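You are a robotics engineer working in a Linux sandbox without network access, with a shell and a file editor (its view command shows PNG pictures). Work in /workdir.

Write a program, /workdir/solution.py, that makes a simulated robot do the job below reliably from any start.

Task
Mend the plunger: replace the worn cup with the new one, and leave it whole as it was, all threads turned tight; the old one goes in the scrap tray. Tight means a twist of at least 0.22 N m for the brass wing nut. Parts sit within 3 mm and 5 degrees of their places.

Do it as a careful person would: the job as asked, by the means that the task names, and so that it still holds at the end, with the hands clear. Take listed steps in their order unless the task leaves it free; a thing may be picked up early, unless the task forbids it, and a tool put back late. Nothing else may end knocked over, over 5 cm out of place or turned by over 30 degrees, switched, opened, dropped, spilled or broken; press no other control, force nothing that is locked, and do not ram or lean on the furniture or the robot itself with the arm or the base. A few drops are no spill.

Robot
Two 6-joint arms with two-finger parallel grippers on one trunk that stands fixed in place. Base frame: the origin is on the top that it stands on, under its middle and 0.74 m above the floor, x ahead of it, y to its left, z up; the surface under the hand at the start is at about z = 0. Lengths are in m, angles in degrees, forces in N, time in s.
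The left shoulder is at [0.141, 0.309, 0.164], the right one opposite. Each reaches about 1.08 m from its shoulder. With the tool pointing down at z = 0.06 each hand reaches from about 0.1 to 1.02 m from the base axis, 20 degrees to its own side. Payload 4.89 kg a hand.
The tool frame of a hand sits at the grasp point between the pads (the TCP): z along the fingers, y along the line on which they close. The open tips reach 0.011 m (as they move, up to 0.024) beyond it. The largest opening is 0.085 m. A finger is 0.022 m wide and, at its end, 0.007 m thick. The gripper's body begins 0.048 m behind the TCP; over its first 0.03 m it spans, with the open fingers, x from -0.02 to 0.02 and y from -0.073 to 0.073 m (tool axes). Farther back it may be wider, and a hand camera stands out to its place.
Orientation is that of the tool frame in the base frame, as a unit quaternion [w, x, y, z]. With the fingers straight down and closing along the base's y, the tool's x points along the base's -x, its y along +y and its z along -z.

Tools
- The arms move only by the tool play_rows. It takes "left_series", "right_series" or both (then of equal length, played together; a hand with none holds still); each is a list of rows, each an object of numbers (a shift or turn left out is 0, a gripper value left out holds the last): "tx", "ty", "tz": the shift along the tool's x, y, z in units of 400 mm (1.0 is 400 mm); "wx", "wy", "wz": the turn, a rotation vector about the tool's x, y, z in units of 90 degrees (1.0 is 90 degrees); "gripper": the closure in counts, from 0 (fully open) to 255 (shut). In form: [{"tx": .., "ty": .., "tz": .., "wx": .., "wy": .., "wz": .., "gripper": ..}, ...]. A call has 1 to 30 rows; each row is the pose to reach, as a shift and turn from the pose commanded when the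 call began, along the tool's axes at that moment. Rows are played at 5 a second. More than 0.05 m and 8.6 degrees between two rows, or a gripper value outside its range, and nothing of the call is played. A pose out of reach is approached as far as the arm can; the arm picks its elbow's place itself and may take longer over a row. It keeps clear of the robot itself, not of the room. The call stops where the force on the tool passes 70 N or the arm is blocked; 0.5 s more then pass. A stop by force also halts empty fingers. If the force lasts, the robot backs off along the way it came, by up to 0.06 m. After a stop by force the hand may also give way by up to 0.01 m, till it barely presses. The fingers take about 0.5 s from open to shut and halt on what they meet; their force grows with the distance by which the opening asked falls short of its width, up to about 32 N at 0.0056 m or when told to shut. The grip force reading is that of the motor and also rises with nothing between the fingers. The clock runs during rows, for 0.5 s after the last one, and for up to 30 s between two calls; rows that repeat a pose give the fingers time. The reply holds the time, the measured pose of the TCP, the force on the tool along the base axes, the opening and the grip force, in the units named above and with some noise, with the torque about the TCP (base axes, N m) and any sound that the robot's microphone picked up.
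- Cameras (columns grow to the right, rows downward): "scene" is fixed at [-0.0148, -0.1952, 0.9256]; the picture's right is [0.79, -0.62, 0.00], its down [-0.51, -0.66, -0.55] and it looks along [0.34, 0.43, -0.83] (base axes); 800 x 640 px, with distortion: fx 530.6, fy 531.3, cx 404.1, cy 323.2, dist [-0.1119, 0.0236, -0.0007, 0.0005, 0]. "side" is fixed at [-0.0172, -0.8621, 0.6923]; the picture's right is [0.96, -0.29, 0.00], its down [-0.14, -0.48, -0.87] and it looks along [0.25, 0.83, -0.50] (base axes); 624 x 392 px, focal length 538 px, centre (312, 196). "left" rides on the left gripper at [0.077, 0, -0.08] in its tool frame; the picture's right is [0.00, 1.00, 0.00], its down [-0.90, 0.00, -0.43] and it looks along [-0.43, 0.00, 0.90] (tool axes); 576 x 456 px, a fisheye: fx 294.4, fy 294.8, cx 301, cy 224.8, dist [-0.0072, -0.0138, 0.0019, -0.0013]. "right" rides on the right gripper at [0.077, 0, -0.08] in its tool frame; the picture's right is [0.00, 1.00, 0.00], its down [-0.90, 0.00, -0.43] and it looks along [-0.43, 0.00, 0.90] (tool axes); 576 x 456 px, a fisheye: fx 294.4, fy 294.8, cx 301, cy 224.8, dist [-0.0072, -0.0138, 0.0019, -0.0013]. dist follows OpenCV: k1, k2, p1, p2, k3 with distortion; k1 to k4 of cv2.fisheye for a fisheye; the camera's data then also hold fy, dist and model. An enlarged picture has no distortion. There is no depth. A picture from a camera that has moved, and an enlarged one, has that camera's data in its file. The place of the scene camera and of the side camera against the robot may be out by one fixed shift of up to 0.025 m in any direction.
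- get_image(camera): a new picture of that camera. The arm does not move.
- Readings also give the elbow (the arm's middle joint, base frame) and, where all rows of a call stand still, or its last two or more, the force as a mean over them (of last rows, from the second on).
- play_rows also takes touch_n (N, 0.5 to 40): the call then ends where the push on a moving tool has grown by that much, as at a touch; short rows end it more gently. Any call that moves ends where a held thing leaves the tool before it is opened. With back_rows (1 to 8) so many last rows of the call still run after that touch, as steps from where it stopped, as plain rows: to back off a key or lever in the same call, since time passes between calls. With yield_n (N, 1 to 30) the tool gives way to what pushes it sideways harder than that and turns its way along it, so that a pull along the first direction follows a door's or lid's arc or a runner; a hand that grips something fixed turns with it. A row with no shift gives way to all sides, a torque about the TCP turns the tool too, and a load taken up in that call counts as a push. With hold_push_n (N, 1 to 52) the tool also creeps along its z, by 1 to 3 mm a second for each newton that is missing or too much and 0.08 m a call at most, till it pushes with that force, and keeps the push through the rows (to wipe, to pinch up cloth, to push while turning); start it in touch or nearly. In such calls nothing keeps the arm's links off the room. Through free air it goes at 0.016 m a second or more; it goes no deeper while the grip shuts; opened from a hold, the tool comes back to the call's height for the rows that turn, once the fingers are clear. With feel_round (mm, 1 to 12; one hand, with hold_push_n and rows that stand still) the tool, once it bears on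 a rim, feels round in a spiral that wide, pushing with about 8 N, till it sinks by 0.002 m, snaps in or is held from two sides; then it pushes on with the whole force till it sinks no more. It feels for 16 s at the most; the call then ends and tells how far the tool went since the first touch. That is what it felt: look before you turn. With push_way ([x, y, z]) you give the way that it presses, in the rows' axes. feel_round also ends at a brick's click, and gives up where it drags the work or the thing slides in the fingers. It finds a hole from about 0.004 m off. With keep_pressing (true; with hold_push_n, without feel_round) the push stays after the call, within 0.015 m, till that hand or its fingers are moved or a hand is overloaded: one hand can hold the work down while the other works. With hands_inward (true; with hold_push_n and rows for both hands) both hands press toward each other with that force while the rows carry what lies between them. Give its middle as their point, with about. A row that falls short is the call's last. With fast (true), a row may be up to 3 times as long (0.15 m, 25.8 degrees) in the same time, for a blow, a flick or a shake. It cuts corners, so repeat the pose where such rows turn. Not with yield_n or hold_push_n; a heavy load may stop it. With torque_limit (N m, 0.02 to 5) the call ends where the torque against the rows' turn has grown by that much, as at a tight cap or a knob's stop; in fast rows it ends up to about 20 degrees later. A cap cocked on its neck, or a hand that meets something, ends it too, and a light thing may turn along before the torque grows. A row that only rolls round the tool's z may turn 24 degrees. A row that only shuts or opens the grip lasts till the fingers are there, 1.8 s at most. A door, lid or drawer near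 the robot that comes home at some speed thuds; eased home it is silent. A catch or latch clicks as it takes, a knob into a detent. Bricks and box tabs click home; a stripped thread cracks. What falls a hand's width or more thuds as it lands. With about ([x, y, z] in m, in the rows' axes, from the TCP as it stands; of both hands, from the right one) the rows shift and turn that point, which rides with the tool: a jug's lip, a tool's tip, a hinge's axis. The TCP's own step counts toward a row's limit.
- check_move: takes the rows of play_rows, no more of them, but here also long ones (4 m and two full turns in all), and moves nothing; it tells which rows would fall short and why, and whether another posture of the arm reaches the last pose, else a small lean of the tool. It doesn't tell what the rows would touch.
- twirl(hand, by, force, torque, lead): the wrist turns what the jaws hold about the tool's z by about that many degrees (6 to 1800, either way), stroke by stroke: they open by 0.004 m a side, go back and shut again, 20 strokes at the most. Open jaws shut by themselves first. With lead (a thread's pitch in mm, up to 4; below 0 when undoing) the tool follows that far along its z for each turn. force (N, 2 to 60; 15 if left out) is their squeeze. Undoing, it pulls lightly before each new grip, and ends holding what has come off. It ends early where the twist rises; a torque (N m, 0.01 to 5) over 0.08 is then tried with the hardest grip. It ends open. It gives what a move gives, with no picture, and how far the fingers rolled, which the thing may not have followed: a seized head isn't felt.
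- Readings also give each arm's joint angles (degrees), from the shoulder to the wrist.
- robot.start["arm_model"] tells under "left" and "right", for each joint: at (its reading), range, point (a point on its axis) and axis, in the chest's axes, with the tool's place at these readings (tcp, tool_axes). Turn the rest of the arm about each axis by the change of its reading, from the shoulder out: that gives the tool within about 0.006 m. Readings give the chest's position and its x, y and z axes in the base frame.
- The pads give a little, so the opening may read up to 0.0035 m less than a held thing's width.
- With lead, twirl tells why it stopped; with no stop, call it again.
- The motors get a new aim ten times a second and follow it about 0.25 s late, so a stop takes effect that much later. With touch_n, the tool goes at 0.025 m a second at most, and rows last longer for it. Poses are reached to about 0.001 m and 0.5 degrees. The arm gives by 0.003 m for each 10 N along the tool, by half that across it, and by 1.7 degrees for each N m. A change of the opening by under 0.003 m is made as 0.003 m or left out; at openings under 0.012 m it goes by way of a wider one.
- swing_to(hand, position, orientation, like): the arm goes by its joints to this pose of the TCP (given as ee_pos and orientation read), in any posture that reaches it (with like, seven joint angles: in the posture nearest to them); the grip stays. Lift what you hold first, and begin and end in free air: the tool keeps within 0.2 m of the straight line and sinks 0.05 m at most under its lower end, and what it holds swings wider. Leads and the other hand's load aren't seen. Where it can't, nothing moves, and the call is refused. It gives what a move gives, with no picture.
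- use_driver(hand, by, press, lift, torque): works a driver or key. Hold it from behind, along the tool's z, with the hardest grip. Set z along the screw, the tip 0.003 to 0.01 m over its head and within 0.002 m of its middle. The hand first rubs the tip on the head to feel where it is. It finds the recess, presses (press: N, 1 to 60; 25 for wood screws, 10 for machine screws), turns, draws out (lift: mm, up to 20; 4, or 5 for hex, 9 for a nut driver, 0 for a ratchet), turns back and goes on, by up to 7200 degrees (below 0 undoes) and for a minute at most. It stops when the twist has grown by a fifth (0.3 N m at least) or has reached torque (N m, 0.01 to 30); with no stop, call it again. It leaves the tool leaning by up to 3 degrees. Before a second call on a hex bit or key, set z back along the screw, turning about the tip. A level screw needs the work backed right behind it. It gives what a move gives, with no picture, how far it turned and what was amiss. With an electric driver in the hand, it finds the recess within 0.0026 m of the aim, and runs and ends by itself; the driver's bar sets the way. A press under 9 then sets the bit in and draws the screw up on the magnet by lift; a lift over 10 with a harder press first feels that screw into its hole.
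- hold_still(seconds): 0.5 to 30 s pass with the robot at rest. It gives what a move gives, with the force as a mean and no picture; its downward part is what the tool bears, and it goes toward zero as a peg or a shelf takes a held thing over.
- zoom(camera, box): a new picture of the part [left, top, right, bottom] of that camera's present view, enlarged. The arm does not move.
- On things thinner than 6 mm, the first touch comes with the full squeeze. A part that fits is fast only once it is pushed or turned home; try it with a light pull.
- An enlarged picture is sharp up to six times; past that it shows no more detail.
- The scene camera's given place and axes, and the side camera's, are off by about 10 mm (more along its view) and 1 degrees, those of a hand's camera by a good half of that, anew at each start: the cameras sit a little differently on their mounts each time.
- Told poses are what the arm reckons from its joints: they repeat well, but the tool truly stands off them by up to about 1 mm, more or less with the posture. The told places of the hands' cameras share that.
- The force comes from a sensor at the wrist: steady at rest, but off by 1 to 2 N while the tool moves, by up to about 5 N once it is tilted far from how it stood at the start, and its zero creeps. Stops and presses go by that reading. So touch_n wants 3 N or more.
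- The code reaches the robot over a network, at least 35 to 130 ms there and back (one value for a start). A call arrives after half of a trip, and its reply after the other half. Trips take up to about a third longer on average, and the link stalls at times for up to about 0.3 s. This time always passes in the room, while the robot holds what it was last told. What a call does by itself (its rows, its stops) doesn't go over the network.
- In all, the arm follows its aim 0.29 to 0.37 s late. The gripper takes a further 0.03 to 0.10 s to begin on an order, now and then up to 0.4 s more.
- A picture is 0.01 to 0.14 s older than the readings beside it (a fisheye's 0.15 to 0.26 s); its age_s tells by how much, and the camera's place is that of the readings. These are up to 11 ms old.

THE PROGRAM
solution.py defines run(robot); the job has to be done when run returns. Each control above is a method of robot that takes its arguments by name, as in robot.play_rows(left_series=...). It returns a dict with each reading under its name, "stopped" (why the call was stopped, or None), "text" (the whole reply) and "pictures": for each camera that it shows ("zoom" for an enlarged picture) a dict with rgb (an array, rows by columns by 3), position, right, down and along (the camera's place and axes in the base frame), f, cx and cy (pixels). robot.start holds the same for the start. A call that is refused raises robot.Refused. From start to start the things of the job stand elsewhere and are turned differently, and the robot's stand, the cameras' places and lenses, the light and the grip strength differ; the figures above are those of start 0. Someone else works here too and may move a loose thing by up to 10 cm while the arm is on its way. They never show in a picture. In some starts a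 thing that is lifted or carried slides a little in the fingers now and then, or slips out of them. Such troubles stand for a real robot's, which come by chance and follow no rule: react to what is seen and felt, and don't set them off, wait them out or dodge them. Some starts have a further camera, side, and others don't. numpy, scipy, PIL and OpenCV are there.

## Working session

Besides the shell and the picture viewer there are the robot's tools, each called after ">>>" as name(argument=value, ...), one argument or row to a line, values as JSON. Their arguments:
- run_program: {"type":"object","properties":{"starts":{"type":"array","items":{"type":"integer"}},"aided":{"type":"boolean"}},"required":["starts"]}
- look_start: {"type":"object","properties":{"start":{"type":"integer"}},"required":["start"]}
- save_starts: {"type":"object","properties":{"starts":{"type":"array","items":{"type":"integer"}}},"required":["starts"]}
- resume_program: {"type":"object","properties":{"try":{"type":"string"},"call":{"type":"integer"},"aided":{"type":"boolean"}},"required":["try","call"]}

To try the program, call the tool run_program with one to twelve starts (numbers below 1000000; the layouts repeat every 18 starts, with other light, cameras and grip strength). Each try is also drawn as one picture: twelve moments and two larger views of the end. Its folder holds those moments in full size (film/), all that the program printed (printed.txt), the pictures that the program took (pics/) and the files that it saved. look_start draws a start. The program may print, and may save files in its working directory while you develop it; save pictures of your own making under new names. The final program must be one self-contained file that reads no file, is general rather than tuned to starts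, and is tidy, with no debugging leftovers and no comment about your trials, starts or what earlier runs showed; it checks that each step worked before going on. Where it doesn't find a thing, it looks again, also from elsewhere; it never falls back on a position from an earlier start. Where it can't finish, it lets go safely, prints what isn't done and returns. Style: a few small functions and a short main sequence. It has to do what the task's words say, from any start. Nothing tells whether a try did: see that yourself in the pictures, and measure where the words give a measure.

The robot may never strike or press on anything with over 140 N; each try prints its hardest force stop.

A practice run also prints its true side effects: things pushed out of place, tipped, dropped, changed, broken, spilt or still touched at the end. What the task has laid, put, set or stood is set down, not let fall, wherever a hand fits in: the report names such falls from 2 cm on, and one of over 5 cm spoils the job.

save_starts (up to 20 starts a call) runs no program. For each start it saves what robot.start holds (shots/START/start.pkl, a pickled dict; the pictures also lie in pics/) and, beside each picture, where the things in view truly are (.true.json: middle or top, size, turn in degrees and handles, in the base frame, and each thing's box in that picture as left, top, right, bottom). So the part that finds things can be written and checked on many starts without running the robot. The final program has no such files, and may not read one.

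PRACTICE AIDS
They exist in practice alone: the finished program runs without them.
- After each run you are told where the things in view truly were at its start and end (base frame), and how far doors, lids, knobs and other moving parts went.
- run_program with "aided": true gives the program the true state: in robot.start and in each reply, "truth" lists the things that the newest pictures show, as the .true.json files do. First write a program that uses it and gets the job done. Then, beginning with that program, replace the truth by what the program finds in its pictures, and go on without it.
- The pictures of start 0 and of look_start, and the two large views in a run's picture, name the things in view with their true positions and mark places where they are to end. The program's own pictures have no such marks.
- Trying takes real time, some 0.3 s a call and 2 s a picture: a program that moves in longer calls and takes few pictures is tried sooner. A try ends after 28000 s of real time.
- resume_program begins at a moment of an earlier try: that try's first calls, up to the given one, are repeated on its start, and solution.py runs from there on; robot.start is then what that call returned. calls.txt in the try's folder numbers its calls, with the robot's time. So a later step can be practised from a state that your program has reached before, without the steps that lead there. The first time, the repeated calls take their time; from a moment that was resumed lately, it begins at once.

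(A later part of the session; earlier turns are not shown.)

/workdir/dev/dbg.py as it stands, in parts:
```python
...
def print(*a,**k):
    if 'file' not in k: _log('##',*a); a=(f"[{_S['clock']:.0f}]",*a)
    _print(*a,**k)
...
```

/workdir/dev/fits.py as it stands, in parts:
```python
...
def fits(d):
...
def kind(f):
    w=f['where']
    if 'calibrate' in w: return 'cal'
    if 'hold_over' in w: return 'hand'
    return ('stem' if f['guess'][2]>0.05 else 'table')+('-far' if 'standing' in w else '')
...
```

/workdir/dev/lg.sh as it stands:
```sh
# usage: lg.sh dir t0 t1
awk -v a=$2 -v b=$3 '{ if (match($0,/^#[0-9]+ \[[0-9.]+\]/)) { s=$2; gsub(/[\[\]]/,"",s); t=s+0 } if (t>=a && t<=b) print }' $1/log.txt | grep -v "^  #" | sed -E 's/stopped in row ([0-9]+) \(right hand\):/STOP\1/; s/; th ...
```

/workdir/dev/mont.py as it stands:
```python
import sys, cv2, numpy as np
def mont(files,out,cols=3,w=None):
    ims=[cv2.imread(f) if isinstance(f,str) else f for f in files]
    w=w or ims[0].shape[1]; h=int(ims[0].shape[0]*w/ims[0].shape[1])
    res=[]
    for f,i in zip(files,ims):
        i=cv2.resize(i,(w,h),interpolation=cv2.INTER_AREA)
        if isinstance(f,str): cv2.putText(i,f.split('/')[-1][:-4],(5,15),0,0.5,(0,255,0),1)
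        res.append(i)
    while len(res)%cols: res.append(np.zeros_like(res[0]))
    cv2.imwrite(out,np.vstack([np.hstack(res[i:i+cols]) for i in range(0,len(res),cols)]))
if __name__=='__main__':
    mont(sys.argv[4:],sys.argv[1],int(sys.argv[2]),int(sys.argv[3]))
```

>>> run_program(
  starts=[200,201,202,203,204,205,206,207,208,209,210,211],
)

```text
start 200: the program ran to its end; ended at 511 s after 376 calls; force stops 0; side effects: none; picture: runs/023_start200/film.png
truly, at the start (base frame, m): new cup middle [0.196, 0.28, 0.009], turned -12.0 degrees; brass follower middle [0.22, 0.15, 0.084], turned -90.0 degrees; red valve ring middle [0.22, 0.15, 0.104], turned -90.0 degrees; brass wing nut middle [0.22, 0.15, 0.123], turned -90.0 degrees; worn cup middle [0.22, 0.15, 0.075], turned -90.0 degrees; scrap top [0.21, -0.065, 0.004], turned -90.0 degrees; leaflet middle [0.516, 0.178, 0.133], turned -103.0 degrees
truly, at the end (base frame, m): new cup middle [0.219, 0.15, 0.074], turned -13.0 degrees; brass follower middle [0.22, 0.151, 0.084], turned 0.0 degrees; red valve ring middle [0.22, 0.15, 0.104], turned -165.0 degrees; brass wing nut middle [0.22, 0.15, 0.123], turned 79.0 degrees; worn cup middle [0.212, -0.065, 0.013], turned -31.0 degrees; scrap top [0.21, -0.065, 0.004], turned -90.0 degrees; scrap tray middle [0.21, -0.065, 0.015], turned -90.0 degrees; leaflet middle [0.516, 0.178, 0.133], turned -103.0 degrees
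[505] The plunger is mended.

start 201: the program ran to its end; ended at 530 s after 397 calls; force stops 0; side effects: none; picture: runs/023_start201/film.png
truly, at the start (base frame, m): new cup middle [0.198, 0.303, 0.009], turned 95.0 degrees; brass follower middle [0.27, 0.05, 0.084], turned -90.0 degrees; red valve ring middle [0.27, 0.05, 0.104], turned -90.0 degrees; brass wing nut middle [0.27, 0.05, 0.123], turned -90.0 degrees; worn cup middle [0.27, 0.05, 0.075], turned -90.0 degrees; scrap top [0.26, -0.165, 0.004], turned -90.0 degrees; leaflet middle [0.51, 0.286, 0.133], turned -84.0 degrees
truly, at the end (base frame, m): new cup middle [0.27, 0.051, 0.075], turned 94.0 degrees; brass follower middle [0.27, 0.05, 0.084], turned -90.0 degrees; red valve ring middle [0.27, 0.05, 0.104], turned -99.0 degrees; brass wing nut middle [0.27, 0.05, 0.123], turned 82.0 degrees; worn cup middle [0.261, -0.165, 0.013], turned -122.0 degrees; scrap top [0.26, -0.165, 0.004], turned -90.0 degrees; scrap tray middle [0.26, -0.165, 0.015], turned -90.0 degrees
[330] putting on the valve ring: the valve ring is not where it was
[524] The plunger is mended.

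start 202: the program ran to its end; ended at 544 s after 470 calls; force stops 0; side effects: none; picture: runs/023_start202/film.png
truly, at the start (base frame, m): new cup middle [-0.002, 0.111, 0.009], turned 153.0 degrees; brass follower middle [0.12, 0.05, 0.084], turned -90.0 degrees; red valve ring middle [0.12, 0.05, 0.104], turned -90.0 degrees; brass wing nut middle [0.12, 0.05, 0.123], turned -90.0 degrees; worn cup middle [0.12, 0.05, 0.075], turned -90.0 degrees; scrap top [0.11, -0.165, 0.004], turned -90.0 degrees; leaflet middle [0.39, 0.192, 0.133], turned -108.0 degrees
truly, at the end (base frame, m): new cup middle [0.12, 0.051, 0.075], turned 152.0 degrees; brass follower middle [0.119, 0.05, 0.084], turned -60.0 degrees; red valve ring middle [0.12, 0.05, 0.104], turned -135.0 degrees; brass wing nut middle [0.12, 0.05, 0.123], turned 80.0 degrees; worn cup middle [0.112, -0.164, 0.013], turned -14.0 degrees; scrap top [0.11, -0.165, 0.004], turned -90.0 degrees; leaflet middle [0.39, 0.192, 0.133], turned -108.0 degrees; scrap tray middle [0.11, -0.165, 0.015], turned -90.0 degrees
[537] The plunger is mended.

start 203: the program ran to its end; ended at 343 s after 269 calls; force stops 0; side effects: none; picture: runs/023_start203/film.png
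truly, at the start (base frame, m): new cup middle [0.232, 0.116, 0.009], turned -163.0 degrees; brass follower middle [0.12, 0.05, 0.084], turned -90.0 degrees; red valve ring middle [0.12, 0.05, 0.104], turned -90.0 degrees; brass wing nut middle [0.12, 0.05, 0.123], turned -90.0 degrees; worn cup middle [0.12, 0.05, 0.075], turned -90.0 degrees; scrap top [0.11, -0.165, 0.004], turned -90.0 degrees; leaflet middle [0.385, 0.15, 0.133], turned -88.0 degrees
truly, at the end (base frame, m): new cup middle [0.232, 0.116, 0.009], turned -163.0 degrees; brass follower middle [0.052, 0.166, 0.014], turned -60.0 degrees; red valve ring middle [0.215, -0.004, 0.006], turned -75.0 degrees; brass wing nut middle [0.154, 0.179, 0.013], turned 97.0 degrees; worn cup middle [0.119, 0.05, 0.075], turned -90.0 degrees; scrap top [0.11, -0.165, 0.004], turned -90.0 degrees; leaflet middle [0.385, 0.15, 0.133], turned -88.0 degrees; scrap tray middle [0.11, -0.165, 0.015], turned -90.0 degrees
[239] scrapping the worn cup: the worn cup is not where it was
[249] scrapping the worn cup: the worn cup is not where it was
[258] scrapping the worn cup: the worn cup is not where it was
[267] scrapping the worn cup: the worn cup is not where it was
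[277] scrapping the worn cup: the worn cup is not where it was
[284] scrapping the worn cup: the worn cup is not where it was
[294] scrapping the worn cup: the worn cup is not where it was
[302] scrapping the worn cup: the worn cup is not where it was
[310] scrapping the worn cup: the worn cup is not where it was
[320] scrapping the worn cup: the worn cup is not where it was
[327] scrapping the worn cup: the worn cup is not where it was
[335] scrapping the worn cup: the worn cup is not where it was
[335] Not done: scrapping the worn cup, and what comes after it.

start 204: the program ran to its end; ended at 548 s after 433 calls; force stops 0; side effects: none; picture: runs/023_start204/film.png
truly, at the start (base frame, m): new cup middle [0.122, 0.29, 0.009], turned -164.0 degrees; brass follower middle [0.12, 0.1, 0.084], turned -90.0 degrees; red valve ring middle [0.12, 0.1, 0.104], turned -90.0 degrees; brass wing nut middle [0.12, 0.1, 0.123], turned -90.0 degrees; worn cup middle [0.12, 0.1, 0.075], turned -90.0 degrees; scrap top [0.11, -0.115, 0.004], turned -90.0 degrees
truly, at the end (base frame, m): new cup middle [0.12, 0.101, 0.074], turned -164.0 degrees; brass follower middle [0.12, 0.1, 0.084], turned -114.0 degrees; red valve ring middle [0.12, 0.1, 0.104], turned -75.0 degrees; brass wing nut middle [0.12, 0.1, 0.123], turned 77.0 degrees; worn cup middle [0.109, -0.116, 0.013], turned -166.0 degrees; scrap top [0.11, -0.115, 0.004], turned -90.0 degrees; leaflet middle [0.375, 0.175, 0.133], turned -81.0 degrees; scrap tray middle [0.11, -0.115, 0.015], turned -90.0 degrees
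[207] taking off the follower: the follower slipped out of the fingers
[315] putting on the follower: the follower slipped out of the fingers
[541] The plunger is mended.

start 205: the program ran to its end; ended at 576 s after 446 calls; force stops 0; side effects: none; picture: runs/023_start205/film.png
truly, at the start (base frame, m): new cup middle [0.258, 0.237, 0.009], turned -10.0 degrees; brass follower middle [0.17, 0.15, 0.084], turned -90.0 degrees; red valve ring middle [0.17, 0.15, 0.104], turned -90.0 degrees; brass wing nut middle [0.17, 0.15, 0.123], turned -90.0 degrees; worn cup middle [0.17, 0.15, 0.075], turned -90.0 degrees; scrap top [0.16, -0.065, 0.004], turned -90.0 degrees; leaflet middle [0.444, 0.357, 0.133], turned -79.0 degrees; scrap tray middle [0.16, -0.065, 0.015], turned -90.0 degrees
truly, at the end (base frame, m): new cup middle [0.17, 0.151, 0.075], turned -11.0 degrees; brass follower middle [0.17, 0.15, 0.084], turned 150.0 degrees; red valve ring middle [0.17, 0.151, 0.104], turned -90.0 degrees; brass wing nut middle [0.17, 0.15, 0.123], turned 51.0 degrees; worn cup middle [0.162, -0.068, 0.013], turned -105.0 degrees; scrap top [0.16, -0.065, 0.004], turned -90.0 degrees; scrap tray middle [0.16, -0.065, 0.015], turned -90.0 degrees
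[337] screwing on the wing nut: the wing nut is not where it was
[367] screwing on the wing nut: the wing nut has to be gripped anew, from straight above
[396] screwing on the wing nut: the thread did not take
[411] screwing on the wing nut: the thread did not take
[569] The plunger is mended.

start 206: the program ran to its end; ended at 510 s after 365 calls; force stops 0; side effects: none; picture: runs/023_start206/film.png
truly, at the start (base frame, m): new cup middle [0.328, 0.009, 0.009], turned 15.0 degrees; brass follower middle [0.22, 0.1, 0.084], turned -90.0 degrees; red valve ring middle [0.22, 0.1, 0.104], turned -90.0 degrees; brass wing nut middle [0.22, 0.1, 0.123], turned -90.0 degrees; worn cup middle [0.22, 0.1, 0.075], turned -90.0 degrees; scrap top [0.21, -0.115, 0.004], turned -90.0 degrees; leaflet middle [0.547, 0.14, 0.133], turned -91.0 degrees
truly, at the end (base frame, m): new cup middle [0.22, 0.101, 0.075], turned 16.0 degrees; brass follower middle [0.22, 0.101, 0.084], turned -90.0 degrees; red valve ring middle [0.219, 0.101, 0.104], turned -90.0 degrees; brass wing nut middle [0.22, 0.1, 0.123], turned 126.0 degrees; worn cup middle [0.213, -0.114, 0.013], turned -76.0 degrees; scrap top [0.21, -0.115, 0.004], turned -90.0 degrees; scrap tray middle [0.21, -0.115, 0.015], turned -90.0 degrees
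[503] The plunger is mended.

start 207: the program ran to its end; ended at 536 s after 475 calls; force stops 0; side effects: none; picture: runs/023_start207/film.png
truly, at the start (base frame, m): new cup middle [0.023, 0.124, 0.009], turned -143.0 degrees; brass follower middle [0.22, 0.1, 0.084], turned -90.0 degrees; red valve ring middle [0.22, 0.1, 0.104], turned -90.0 degrees; brass wing nut middle [0.22, 0.1, 0.123], turned -90.0 degrees; worn cup middle [0.22, 0.1, 0.075], turned -90.0 degrees; scrap top [0.21, -0.115, 0.004], turned -90.0 degrees; leaflet middle [0.464, 0.262, 0.133], turned -92.0 degrees
truly, at the end (base frame, m): new cup middle [0.221, 0.1, 0.075], turned -143.0 degrees; brass follower middle [0.22, 0.1, 0.084], turned -105.0 degrees; red valve ring middle [0.22, 0.1, 0.104], turned -135.0 degrees; brass wing nut middle [0.22, 0.1, 0.123], turned 127.0 degrees; worn cup middle [0.211, -0.114, 0.013], turned -104.0 degrees; scrap top [0.21, -0.115, 0.004], turned -90.0 degrees; scrap tray middle [0.21, -0.115, 0.015], turned -90.0 degrees; leaflet middle [0.464, 0.262, 0.133], turned -92.0 degrees
[529] The plunger is mended.

start 208: the program ran to its end; ended at 516 s after 374 calls; force stops 0; side effects: none; picture: runs/023_start208/film.png
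truly, at the start (base frame, m): new cup middle [0.191, 0.271, 0.009], turned -137.0 degrees; brass follower middle [0.27, 0.1, 0.084], turned -90.0 degrees; red valve ring middle [0.27, 0.1, 0.104], turned -90.0 degrees; brass wing nut middle [0.27, 0.1, 0.123], turned -90.0 degrees; worn cup middle [0.27, 0.1, 0.075], turned -90.0 degrees; scrap top [0.26, -0.115, 0.004], turned -90.0 degrees; leaflet middle [0.566, 0.193, 0.133], turned -90.0 degrees
truly, at the end (base frame, m): new cup middle [0.27, 0.099, 0.075], turned -137.0 degrees; brass follower middle [0.27, 0.1, 0.084], turned -120.0 degrees; red valve ring middle [0.27, 0.101, 0.104], turned 161.0 degrees; brass wing nut middle [0.27, 0.1, 0.123], turned 58.0 degrees; worn cup middle [0.259, -0.116, 0.013], turned -90.0 degrees; scrap top [0.26, -0.115, 0.004], turned -90.0 degrees; scrap tray middle [0.26, -0.115, 0.015], turned -90.0 degrees
[510] The plunger is mended.

start 209: the program ran to its end; ended at 498 s after 376 calls; force stops 0; side effects: none; picture: runs/023_start209/film.png
truly, at the start (base frame, m): new cup middle [0.133, 0.091, 0.009], turned -32.0 degrees; brass follower middle [0.27, 0.05, 0.084], turned -90.0 degrees; red valve ring middle [0.27, 0.05, 0.104], turned -90.0 degrees; brass wing nut middle [0.27, 0.05, 0.123], turned -90.0 degrees; worn cup middle [0.27, 0.05, 0.075], turned -90.0 degrees; scrap top [0.26, -0.165, 0.004], turned -90.0 degrees; leaflet middle [0.509, 0.184, 0.133], turned -89.0 degrees; scrap tray middle [0.26, -0.165, 0.015], turned -90.0 degrees
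truly, at the end (base frame, m): new cup middle [0.27, 0.05, 0.075], turned -32.0 degrees; brass follower middle [0.271, 0.051, 0.084], turned -90.0 degrees; red valve ring middle [0.27, 0.05, 0.104], turned -135.0 degrees; brass wing nut middle [0.27, 0.05, 0.123], turned 112.0 degrees; worn cup middle [0.259, -0.164, 0.013], turned -123.0 degrees; scrap top [0.26, -0.165, 0.004], turned -90.0 degrees; leaflet middle [0.509, 0.184, 0.133], turned -89.0 degrees; scrap tray middle [0.26, -0.165, 0.015], turned -90.0 degrees
[491] The plunger is mended.

start 210: the program ran to its end; ended at 532 s after 388 calls; force stops 0; side effects: none; picture: runs/023_start210/film.png
truly, at the start (base frame, m): new cup middle [0.23, 0.284, 0.009], turned 157.0 degrees; brass follower middle [0.27, 0.05, 0.084], turned -90.0 degrees; red valve ring middle [0.27, 0.05, 0.104], turned -90.0 degrees; brass wing nut middle [0.27, 0.05, 0.123], turned -90.0 degrees; worn cup middle [0.27, 0.05, 0.075], turned -90.0 degrees; scrap top [0.26, -0.165, 0.004], turned -90.0 degrees; leaflet middle [0.511, 0.078, 0.133], turned -84.0 degrees
truly, at the end (base frame, m): new cup middle [0.27, 0.05, 0.075], turned 156.0 degrees; brass follower middle [0.27, 0.05, 0.084], turned -55.0 degrees; red valve ring middle [0.27, 0.05, 0.104], turned -31.0 degrees; brass wing nut middle [0.27, 0.05, 0.123], turned 82.0 degrees; worn cup middle [0.261, -0.166, 0.013], turned -30.0 degrees; scrap top [0.26, -0.165, 0.004], turned -90.0 degrees; leaflet middle [0.511, 0.078, 0.133], turned -84.0 degrees; scrap tray middle [0.26, -0.165, 0.015], turned -90.0 degrees
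[305] putting on the follower: the follower slipped out of the fingers
[525] The plunger is mended.

start 211: the program ran to its end; ended at 515 s after 374 calls; force stops 0; side effects: none; picture: runs/023_start211/film.png
truly, at the start (base frame, m): new cup middle [0.238, 0.326, 0.009], turned -16.0 degrees; brass follower middle [0.27, 0.1, 0.084], turned -90.0 degrees; red valve ring middle [0.27, 0.1, 0.104], turned -90.0 degrees; brass wing nut middle [0.27, 0.1, 0.123], turned -90.0 degrees; worn cup middle [0.27, 0.1, 0.075], turned -90.0 degrees; scrap top [0.26, -0.115, 0.004], turned -90.0 degrees; leaflet middle [0.53, 0.215, 0.133], turned -93.0 degrees; scrap tray middle [0.26, -0.115, 0.015], turned -90.0 degrees
truly, at the end (base frame, m): new cup middle [0.27, 0.101, 0.075], turned -16.0 degrees; brass follower middle [0.27, 0.101, 0.084], turned -90.0 degrees; red valve ring middle [0.27, 0.1, 0.104], turned -105.0 degrees; brass wing nut middle [0.27, 0.1, 0.123], turned 81.0 degrees; worn cup middle [0.262, -0.115, 0.013], turned -105.0 degrees; scrap top [0.26, -0.115, 0.004], turned -90.0 degrees; scrap tray middle [0.26, -0.115, 0.015], turned -90.0 degrees
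[508] The plunger is mended.
```

```bash
cd /workdir; grep -n "zoom\|FIT" runs/023_start203/log.txt | sed -n '/worn cup/,$p' | head -24 | cut -c1-200; grep -B1 "FIT worn" runs/023_start203/log.txt | head -12 | cut -c1-150; ls runs/023_start203/pics | grep png | tail -32 | tr '\n' ' '
```

```text
171:   FIT worn cup guess=[0.1195 0.0498 0.072 ] -> [0.1193 0.0491 0.0665] shown=[0.79 0.48 0.83]
175:  #167 zoom scrap/take/grasp/locate [211, 147, 387, 305]
176:   FIT worn cup guess=[0.1193 0.0491 0.0665] -> [0.119  0.0489 0.0664] shown=[0.65 0.48 0.73]
178:  #169 zoom scrap/take/grasp/locate [183, 175, 415, 363]
179:   FIT worn cup guess=[0.119  0.0489 0.0664] -> None
182:  #171 zoom scrap/take/find_upright/find/on_stem/locate [241, 140, 356, 248]
183:   FIT worn cup guess=[0.1195 0.0498 0.072 ] -> [0.1191 0.0491 0.0662] shown=[0.81 0.42 0.81]
187:  #176 zoom scrap/take/grasp/locate [211, 147, 388, 305]
188:   FIT worn cup guess=[0.1191 0.0491 0.0662] -> [0.1192 0.0491 0.0663] shown=[0.67 0.44 0.75]
190:  #178 zoom scrap/take/grasp/locate [184, 176, 415, 364]
191:   FIT worn cup guess=[0.1192 0.0491 0.0663] -> None
194:  #180 zoom scrap/take/find_upright/find/on_stem/locate [241, 141, 356, 249]
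195:   FIT worn cup guess=[0.1195 0.0498 0.072 ] -> [0.1192 0.0493 0.0664] shown=[0.81 0.44 0.81]
199:  #185 zoom scrap/take/grasp/locate [211, 148, 387, 306]
200:   FIT worn cup guess=[0.1192 0.0493 0.0664] -> [0.1191 0.049  0.0665] shown=[0.67 0.46 0.77]
202:  #187 zoom scrap/take/grasp/locate [184, 175, 416, 363]
203:   FIT worn cup guess=[0.1191 0.049  0.0665] -> None
206:  #189 zoom scrap/take/find_upright/find/on_stem/locate [241, 139, 357, 248]
207:   FIT worn cup guess=[0.1195 0.0498 0.072 ] -> [0.119  0.0489 0.0663] shown=[0.77 0.52 0.81]
211:  #194 zoom scrap/take/grasp/locate [210, 147, 387, 305]
212:   FIT worn cup guess=[0.119  0.0489 0.0663] -> [0.1189 0.0491 0.0664] shown=[0.71 0.48 0.69]
214:  #196 zoom scrap/take/grasp/locate [184, 176, 416, 365]
215:   FIT worn cup guess=[0.1189 0.0491 0.0664] -> None
218:  #198 zoom scrap/take/find_upright/find/on_stem/locate [241, 139, 357, 248]
  #162 zoom scrap/take/find_upright/find/on_stem/locate [242, 139, 358, 248]
   FIT worn cup guess=[0.1195 0.0498 0.072 ] -> [0.1193 0.0491 0.0665] shown=[0.79 0.48 0.83]
--
  #167 zoom scrap/take/grasp/locate [211, 147, 387, 305]
   FIT worn cup guess=[0.1193 0.0491 0.0665] -> [0.119  0.0489 0.0664] shown=[0.65 0.48 0.73]
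--
  #169 zoom scrap/take/grasp/locate [183, 175, 415, 363]
   FIT worn cup guess=[0.119  0.0489 0.0664] -> None
--
  #171 zoom scrap/take/find_upright/find/on_stem/locate [241, 140, 356, 248]
   FIT worn cup guess=[0.1195 0.0498 0.072 ] -> [0.1191 0.0491 0.0662] shown=[0.81 0.42 0.81]
--
208_zoom.png 210_zoom.png 212_zoom.png 217_zoom.png 220_zoom.png 222_zoom.png 227_zoom.png 229_zoom.png 231_zoom.png 237_zoom.png 239_zoom.png 241_zoom.png 245_zoom.png 247_zoom.png 249_zoom.png 255_zoom.png 257_zoom.png 259_zoom.png 264_zoom.png 267_zoom.png 269_zoom.png 273_zoom.png 275_zoom.png 277_zoom.png 282_zoom.png 285_zoom.png 287_zoom.png 291_zoom.png 293_zoom.png 295_zoom.png 299_zoom.png 301_zoom.png 
```

```bash
cd /workdir; P=runs/023_start203/pics; python3 dev/mont.py /tmp/m.png 3 430 $P/217_zoom.png $P/220_zoom.png $P/222_zoom.png; cat dev/vis.py; cat dev/fits.py
```

```text
import cv2, json, glob, re, numpy as np
from scipy.optimize import minimize, least_squares
from scipy.spatial.transform import Rotation
np.set_printoptions(precision=4, suppress=True, linewidth=200)
def load(f):
    d=json.load(open(f[:-4]+'.json')); d['rgb']=cv2.imread(f)[:,:,::-1].copy(); return d
class View:
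    def __init__(self, picture, mount=np.zeros(6)):
        told = np.column_stack([picture[k] for k in ("right", "down", "along")])
        self.rgb = np.asarray(picture["rgb"], np.float32)
        self.axes = told @ Rotation.from_rotvec(mount[3:]).as_matrix()
        self.place = np.array(picture["position"]) + told @ mount[:3]
        self.focal = np.array([picture["f"], picture.get("fy", picture["f"])])
        self.centre = np.array([picture["cx"], picture["cy"]])
        self.dist = picture.get("dist")
    def pixels(self, points):
        q = (np.asarray(points) - self.place) @ self.axes
        if self.dist is None:
            return q[..., :2] / q[..., 2:] * self.focal + self.centre
        r = np.linalg.norm(q[..., :2], axis=-1, keepdims=True) + 1e-9
        t = np.arctan2(r, q[..., 2:])
        return q[..., :2] / r * t * np.polyval([*self.dist[::-1], 1], t * t) * self.focal + self.centre
    def rays(self, pixels):
        xy = (np.asarray(pixels, float) - self.centre) / self.focal
        if self.dist is not None:
            t = seen = np.linalg.norm(xy, axis=-1, keepdims=True) + 1e-9
            for _ in range(6):
                t = seen / np.polyval([*self.dist[::-1], 1], t * t)
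            xy = xy / seen * np.tan(np.minimum(t, 1.5))
        d = np.concatenate([xy, np.ones_like(xy[..., :1])], axis=-1) @ self.axes.T
        return d / np.linalg.norm(d, axis=-1, keepdims=True)
def sample(image, uv):
    flat = uv.reshape(-1, uv.shape[-2], 2).astype(np.float32)
    return cv2.remap(image, flat, None, cv2.INTER_LINEAR).reshape(*uv.shape[:-1], -1)
def gradients(view, blur):
    smooth = cv2.GaussianBlur(np.log(view.rgb + 30), (0, 0), blur)
    gx, gy = cv2.Sobel(smooth, -1, 1, 0), cv2.Sobel(smooth, -1, 0, 1)
    noise = 2.5*np.median(np.sqrt((gx**2 + gy**2).sum(2)))
    return gx / noise, gy / noise
def outline(circles, tilt=(0,0), n=48):
    a = np.linspace(0, 2*np.pi, n, endpoint=False)
    ring = np.column_stack([np.cos(a), np.sin(a), 0*a]); tang=np.column_stack([-np.sin(a), np.cos(a), 0*a])
    R = Rotation.from_rotvec([*tilt, 0]).as_matrix()
    return np.vstack([r*ring + [0,0,h] for r,h in circles]) @ R.T, np.vstack([tang]*len(circles)) @ R.T
def contrast(view, grads, circles, feet, tilt=(0,0)):
    pts, tang = outline(circles, tilt)
    pts = np.asarray(feet)[..., None, :] + pts
    uv = view.pixels(pts)
    t = view.pixels(pts + 1e-4*tang) - uv
    t /= np.linalg.norm(t, axis=-1, keepdims=True)
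    gx, gy = sample(grads[0], uv), sample(grads[1], uv)
    across = ((gx*t[...,1:] - gy*t[...,:1])**2).sum(-1)
    along = ((gx*t[...,:1] + gy*t[...,1:])**2).sum(-1)
    return np.log((1+across)/(1+4*along))
def draw(view,circles,foot,tilt=(0,0),col=(0,255,0),img=None):
    if img is None: img=np.ascontiguousarray(view.rgb[:,:,::-1].astype(np.uint8))
    for u in view.pixels(outline(circles,tilt)[0]+foot): cv2.circle(img,(int(round(u[0]*8)),int(round(u[1]*8))),8,col,-1,cv2.LINE_AA,3)
    return img
def grid(centre, reach, step):
    ax=[c+np.arange(-r, r+1e-9, s) if r else [c] for c,r,s in zip(centre,reach,step)]
    return np.stack(np.meshgrid(*ax,indexing='ij'),-1).reshape(-1,3)
def nm(f,n,size=0.5):
    r=minimize(f,np.zeros(n),method='Nelder-Mead',options=dict(initial_simplex=np.vstack([np.zeros(n),np.eye(n)*size]),xatol=0.01,fatol=1e-3,maxfev=4000))
    return r.x,-r.fun
def fit(v,C,P,reach,step=(0.0008,0.0008,0.003)):
    g=gradients(v,2.5)
    G=grid(P,reach,step)
    s=np.concatenate([contrast(v,g,C,G[i:i+2000]).mean(-1) for i in range(0,len(G),2000)])
    p=G[s.argmax()]
    g=gradients(v,1.3)
    x,s=nm(lambda x:-contrast(v,g,C,p+x*1e-3).mean(),3)
    return p+x*1e-3,s,g
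def calibrate(sights,z):
    def misfit(x):
        out=[]
        for pic,q in sights:
            v=View(pic,x[:6]); e=(np.array([*x[6:],z])-v.place)@v.axes-q
            u=q/np.linalg.norm(q); out.append((e-0.7*u*(e@u))/0.0002)
        return np.concatenate([*out,x[:3]/0.008,x[3:6]/0.01])
    r=least_squares(misfit,np.zeros(8),x_scale=0.01,loss='soft_l1')
    return r.x[:6],r.x[6:],r.fun[:-6]*0.2
import re,sys,glob,numpy as np,collections
np.set_printoptions(precision=2,suppress=True,linewidth=200)
def arr(s): return np.array([float(x) for x in s.split()])
def fits(d):
    out=[]; mount=np.zeros(6); pics=sorted(glob.glob(d+'/pics/*zoom.png')); k=-1
    for l in open(d+'/log.txt'):
        m=re.match(r'  #(\d+) zoom (\S+)',l)
        if m: k+=1; where=m[2]
        m=re.match(r'   MOUNT \[(.*?)\] \[(.*?)\]',l)
        if m: mount=arr(m[1]); stem=arr(m[2])
        m=re.match(r'   FIT (.*) guess=\[(.*?)\] -> (None|\[(.*?)\])( shown=\[(.*?)\])?( TRUE \[(.*?)\] tilt=(\S+))?',l)
        if m: out.append(dict(d=d,pic=pics[k] if k<len(pics) else None,where=where,part=m[1],guess=arr(m[2]),foot=m[4] and arr(m[4]),shown=m[6] and arr(m[6]),true=m[8] and arr(m[8]),tilt=m[9] and float(m[9]),mount=mount))
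    return out
def kind(f):
    w=f['where']
    if 'calibrate' in w: return 'cal'
    if 'hold_over' in w: return 'hand'
    return ('stem' if f['guess'][2]>0.05 else 'table')+('-far' if 'standing' in w else '')
if __name__=='__main__':
    G=collections.defaultdict(list)
    for d in sys.argv[1:]:
        for f in fits(d):
            if f['foot'] is None: print('NONE',d,f['pic'] and f['pic'][-12:],f['where'][-40:],f['part'],f['guess'],f['true'],f['tilt'])
            elif f['true'] is not None: G[f['part'],kind(f)].append(np.r_[(f['foot'][:3]-f['true'])*1000,f['shown'].min(),f['shown'].mean()])
    for k in sorted(G):
        a=np.array(G[k]); print(k,len(a),'mean',a.mean(0)[:3],'maxabs',np.abs(a).max(0)[:3],'minshown',a.min(0)[3:])
```

View /tmp/m.png

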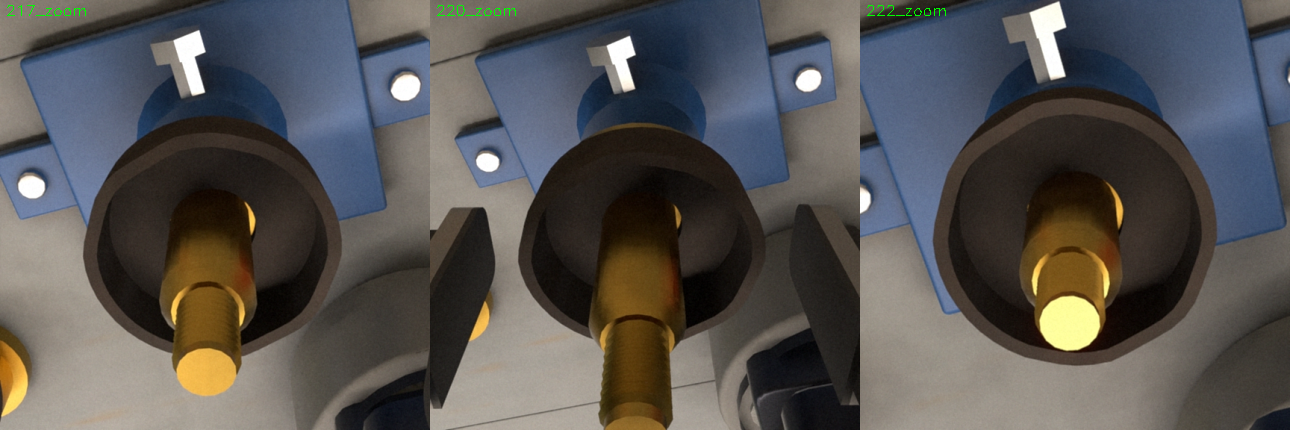

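```bash
cd /workdir; cat > dev/margins.py <<'EOF'
import sys; sys.path.insert(0,'dev')
from fits import *
G=collections.defaultdict(list); N=collections.Counter()
for d in sys.argv[1:]:
    prev=None
    for f in fits(d):
        w=f['where']; k=kind(f)
        if 'grasp/locate' in w: k+='-g2' if prev=='g1' else '-g1'; prev='g1' if k.endswith('g1') and f['foot'] is not None else None
        else: prev=None
        if f['foot'] is None: N[f['part'],k]+=1
        else: G[f['part'],k].append([f['shown'].min(),f['shown'].mean()])
for k in sorted(G):
    a=np.array(G[k]); print(f"{k[0]:11}{k[1]:10} n={len(a):4} none={N[k]:4} min: {np.percentile(a[:,0],[0,5,50])} mean: {np.percentile(a[:,1],[0,5,50])}")
EOF
python3 dev/margins.py runs/01[89]_* runs/02[0-3]_*
```

```text
follower   hand       n=  49 none=   0 min: [0.4  0.41 0.44] mean: [0.62 0.64 0.73]
follower   stem       n=  90 none=  41 min: [0.48 0.6  0.67] mean: [0.56 0.66 0.74]
follower   stem-g1    n=  50 none=   0 min: [0.56 0.57 0.67] mean: [0.65 0.67 0.71]
follower   stem-g2    n=  50 none=   0 min: [0.48 0.56 0.62] mean: [0.6  0.65 0.7 ]
follower   table-far  n=  88 none= 305 min: [0.48 0.5  0.71] mean: [0.73 0.83 0.88]
follower   table-g1   n=  84 none=   2 min: [0.52 0.65 0.67] mean: [0.78 0.83 0.87]
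follower   table-g2   n=  81 none=   0 min: [0.58 0.62 0.65] mean: [0.77 0.82 0.87]
new cup    hand       n=  42 none=   3 min: [0.58 0.62 0.77] mean: [0.68 0.71 0.84]
new cup    stem       n=  42 none=  31 min: [0.4  0.42 0.5 ] mean: [0.78 0.79 0.83]
new cup    table-far  n= 183 none= 470 min: [0.23 0.27 1.  ] mean: [0.53 0.59 1.  ]
new cup    table-g1   n=  79 none=  17 min: [0.29 0.81 1.  ] mean: [0.53 0.93 1.  ]
new cup    table-g2   n=  78 none=   1 min: [0.23 0.75 0.98] mean: [0.56 0.9  0.99]
valve ring hand       n=  38 none=   0 min: [0.5  0.6  0.81] mean: [0.68 0.76 0.89]
valve ring stem       n=  88 none=  43 min: [0.79 0.79 0.81] mean: [0.82 0.86 0.91]
valve ring stem-g1    n=  50 none=   0 min: [0.75 0.77 0.77] mean: [0.81 0.85 0.88]
valve ring stem-g2    n=  50 none=   0 min: [0.69 0.72 0.76] mean: [0.79 0.81 0.86]
valve ring table-far  n=  79 none= 140 min: [0.5  0.58 0.98] mean: [0.56 0.76 0.99]
valve ring table-g1   n=  72 none=   4 min: [0.4  0.93 1.  ] mean: [0.57 0.96 1.  ]
valve ring table-g2   n=  70 none=   2 min: [0.69 0.9  0.98] mean: [0.73 0.93 0.99]
wing nut   cal        n= 312 none=   0 min: [0.29 0.45 0.69] mean: [0.7  0.74 0.85]
wing nut   hand       n=  38 none=   0 min: [0.38 0.44 0.52] mean: [0.67 0.7  0.74]
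wing nut   stem       n= 137 none=  61 min: [0.75 0.79 0.83] mean: [0.88 0.89 0.92]
wing nut   stem-g1    n=  74 none=   0 min: [0.73 0.79 0.83] mean: [0.86 0.9  0.92]
wing nut   stem-g2    n=  74 none=   0 min: [0.58 0.67 0.77] mean: [0.79 0.83 0.89]
wing nut   table-far  n= 205 none=1291 min: [0.35 0.44 0.69] mean: [0.52 0.65 0.83]
wing nut   table-g1   n=  75 none=   8 min: [0.77 0.83 0.85] mean: [0.89 0.92 0.93]
wing nut   table-g2   n=  75 none=   0 min: [0.67 0.75 0.81] mean: [0.83 0.86 0.91]
worn cup   stem       n=  58 none=   2 min: [0.4  0.44 0.54] mean: [0.67 0.67 0.73]
worn cup   stem-g1    n=  58 none=   0 min: [0.42 0.42 0.54] mean: [0.57 0.61 0.7 ]
worn cup   stem-g2    n=  46 none=  12 min: [0.42 0.44 0.54] mean: [0.53 0.58 0.65]
worn cup   table-far  n=  49 none=  29 min: [0.35 0.77 0.85] mean: [0.74 0.83 0.91]
worn cup   table-g1   n=   2 none=   0 min: [0.73 0.74 0.81] mean: [0.83 0.84 0.89]
worn cup   table-g2   n=   2 none=   0 min: [0.62 0.63 0.71] mean: [0.73 0.74 0.8 ]
```

```bash
cd /workdir; bash dev/lg.sh runs/022_start166 160 192 210; ls runs/022_start166/pics | grep png | tail -32 | tr '\n' ' '
```

```text
#108 [160.3] follow/move p=[0.1244,0.0534,0.2002] yaw=288.6 F=[-0.1,0.3,-1.2] Tz=0.0 w=0.0294 g=33.9 
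#109 [161.7] follow/move p=[0.1244,0.0533,0.2004] yaw=285.0 F=[0.3,-0.1,-1.0] Tz=-0.02 w=0.0294 g=34.0 
#110 [163.0] follow/move p=[0.1246,0.0533,0.1712] yaw=285.0 F=[0.0,0.3,-0.7] Tz=0.01 w=0.0294 g=33.9 
#111 [164.8] release/grip p=[0.1246,0.0533,0.1712] yaw=285.0 F=[-0.1,0.4,0.3] Tz=0.02 w=0.072 g=0.1 
#112 [166.2] shift/move p=[0.1246,0.0531,0.2003] yaw=285.0 F=[0.5,0.5,-0.8] Tz=-0.01 w=0.072 g=0.1 
## LET GO wing nut (18,0.017)
   FIT wing nut guess=[0.1204 0.0493 0.116 ] -> None TRUE [ 0.225  0.054 -0.005] tilt=18 yaw=-45.0
   FIT wing nut guess=[0.2283 0.0533 0.003 ] -> [0.2238 0.0517 0.009 ] shown=[0.5  0.79] TRUE [ 0.225  0.054 -0.005] tilt=18 yaw=-45.0 err=[-1.2 -2.3 14. ]
#118 [168.4] follow/move p=[0.1245,0.0534,0.2204] yaw=285.0 F=[0.5,-0.4,-0.3] Tz=-0.02 w=0.072 g=0.1 
#119 [170.0] follow/move p=[0.1045,0.1255,0.2197] yaw=285.0 F=[0.5,-0.9,0.5] Tz=0.0 w=0.072 g=0.0 
   FIT wing nut guess=[0.1201 0.0466 0.003 ] -> None TRUE [ 0.225  0.054 -0.005] tilt=18 yaw=-45.0
#123 [172.4] follow/move p=[0.105,0.1256,0.3603] yaw=285.0 F=[0.1,0.6,-0.3] Tz=-0.03 w=0.072 g=0.1 
#124 [174.6] follow/move p=[0.1898,-0.0403,0.3603] yaw=285.0 F=[0.6,0.3,-0.3] Tz=-0.04 w=0.072 g=0.1 
#125 [176.3] follow/roll p=[0.1898,-0.0402,0.3602] yaw=179.9 F=[0.1,0.9,-0.2] Tz=-0.01 w=0.072 g=0.1 
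   FIT wing nut guess=[ 0.5325 -0.2033  0.003 ] -> None TRUE [ 0.225  0.054 -0.005] tilt=18 yaw=-45.0
#129 [178.6] follow/move p=[0.19,0.0799,0.3596] yaw=180.0 F=[0.2,-0.2,-0.7] Tz=0.0 w=0.072 g=0.1 
#132 [180.6] follow/move p=[0.1898,0.1997,0.3598] yaw=180.0 F=[0.6,-0.7,-0.4] Tz=-0.01 w=0.072 g=0.1 
#135 [182.9] follow/roll p=[0.1899,0.1996,0.3597] yaw=330.2 F=[0.7,0.4,-0.3] Tz=0.0 w=0.072 g=0.1 
#136 [184.3] follow/move p=[0.1599,0.18,0.3602] yaw=330.1 F=[1.1,0.6,-0.6] Tz=0.01 w=0.072 g=0.0 
#137 [185.6] follow/move p=[0.1601,0.1803,0.3305] yaw=330.1 F=[0.2,-0.6,0.0] Tz=0.01 w=0.072 g=0.0 
   FIT wing nut guess=[0.2266 0.053  0.003 ] -> [0.2249 0.0523 0.0004] shown=[0.83 1.  ] TRUE [ 0.225  0.054 -0.005] tilt=18 yaw=-45.0 err=[-0.1 -1.7  5.4]
   WINGS -43.0 true -45.0
#140 [187.1] grasp/grip p=[0.1601,0.1802,0.3305] yaw=330.1 F=[-0.1,-0.5,-0.2] Tz=0.0 w=0.072 g=0.1 
## taking off the wing nut: the hand has no room or reach at the wing nut
   FIT wing nut guess=[0.2266 0.053  0.003 ] -> [0.2249 0.0523 0.0002] shown=[0.83 1.  ] TRUE [ 0.225  0.054 -0.005] tilt=18 yaw=-45.0 err=[-0.1 -1.7  5.2]
   WINGS -42.0 true -45.0
#143 [188.6] grasp/grip p=[0.1601,0.1802,0.3305] yaw=330.1 F=[-0.1,-0.7,0.0] Tz=0.0 w=0.072 g=0.0 
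## taking off the wing nut: the hand has no room or reach at the wing nut
   FIT wing nut guess=[0.2265 0.0532 0.003 ] -> [0.2249 0.0531 0.0033] shown=[0.85 1.  ] TRUE [ 0.225  0.054 -0.005] tilt=18 yaw=-45.0 err=[-0.1 -0.9  8.3]
#147 [190.7] follow/move p=[0.1601,0.1802,0.3304] yaw=315.1 F=[-0.2,0.5,0.1] Tz=-0.01 w=0.072 g=0.0 
168_right.png 169_zoom.png 171_right.png 172_zoom.png 177_right.png 180_right.png 181_zoom.png 184_right.png 186_right.png 187_zoom.png 189_right.png 191_right.png 192_zoom.png 194_right.png 196_right.png 197_zoom.png 199_right.png 201_right.png 202_zoom.png 204_right.png 207_right.png 208_zoom.png 210_right.png 212_right.png 213_zoom.png 215_right.png 217_right.png 218_zoom.png 220_right.png 222_right.png 223_zoom.png 225_right.png 
```

```bash
cd /workdir; python3 - <<'EOF'
import sys; sys.path.insert(0,'dev')
from mont import mont
import cv2,glob
ims=[]
for s in (161,163,165,166):
    im=cv2.imread(f'runs/022_start{s}/film.png'); ims.append(im[600:])
import numpy as np
cv2.imwrite('/tmp/m.png',np.vstack(ims))
EOF
```

```text
(no output)
```

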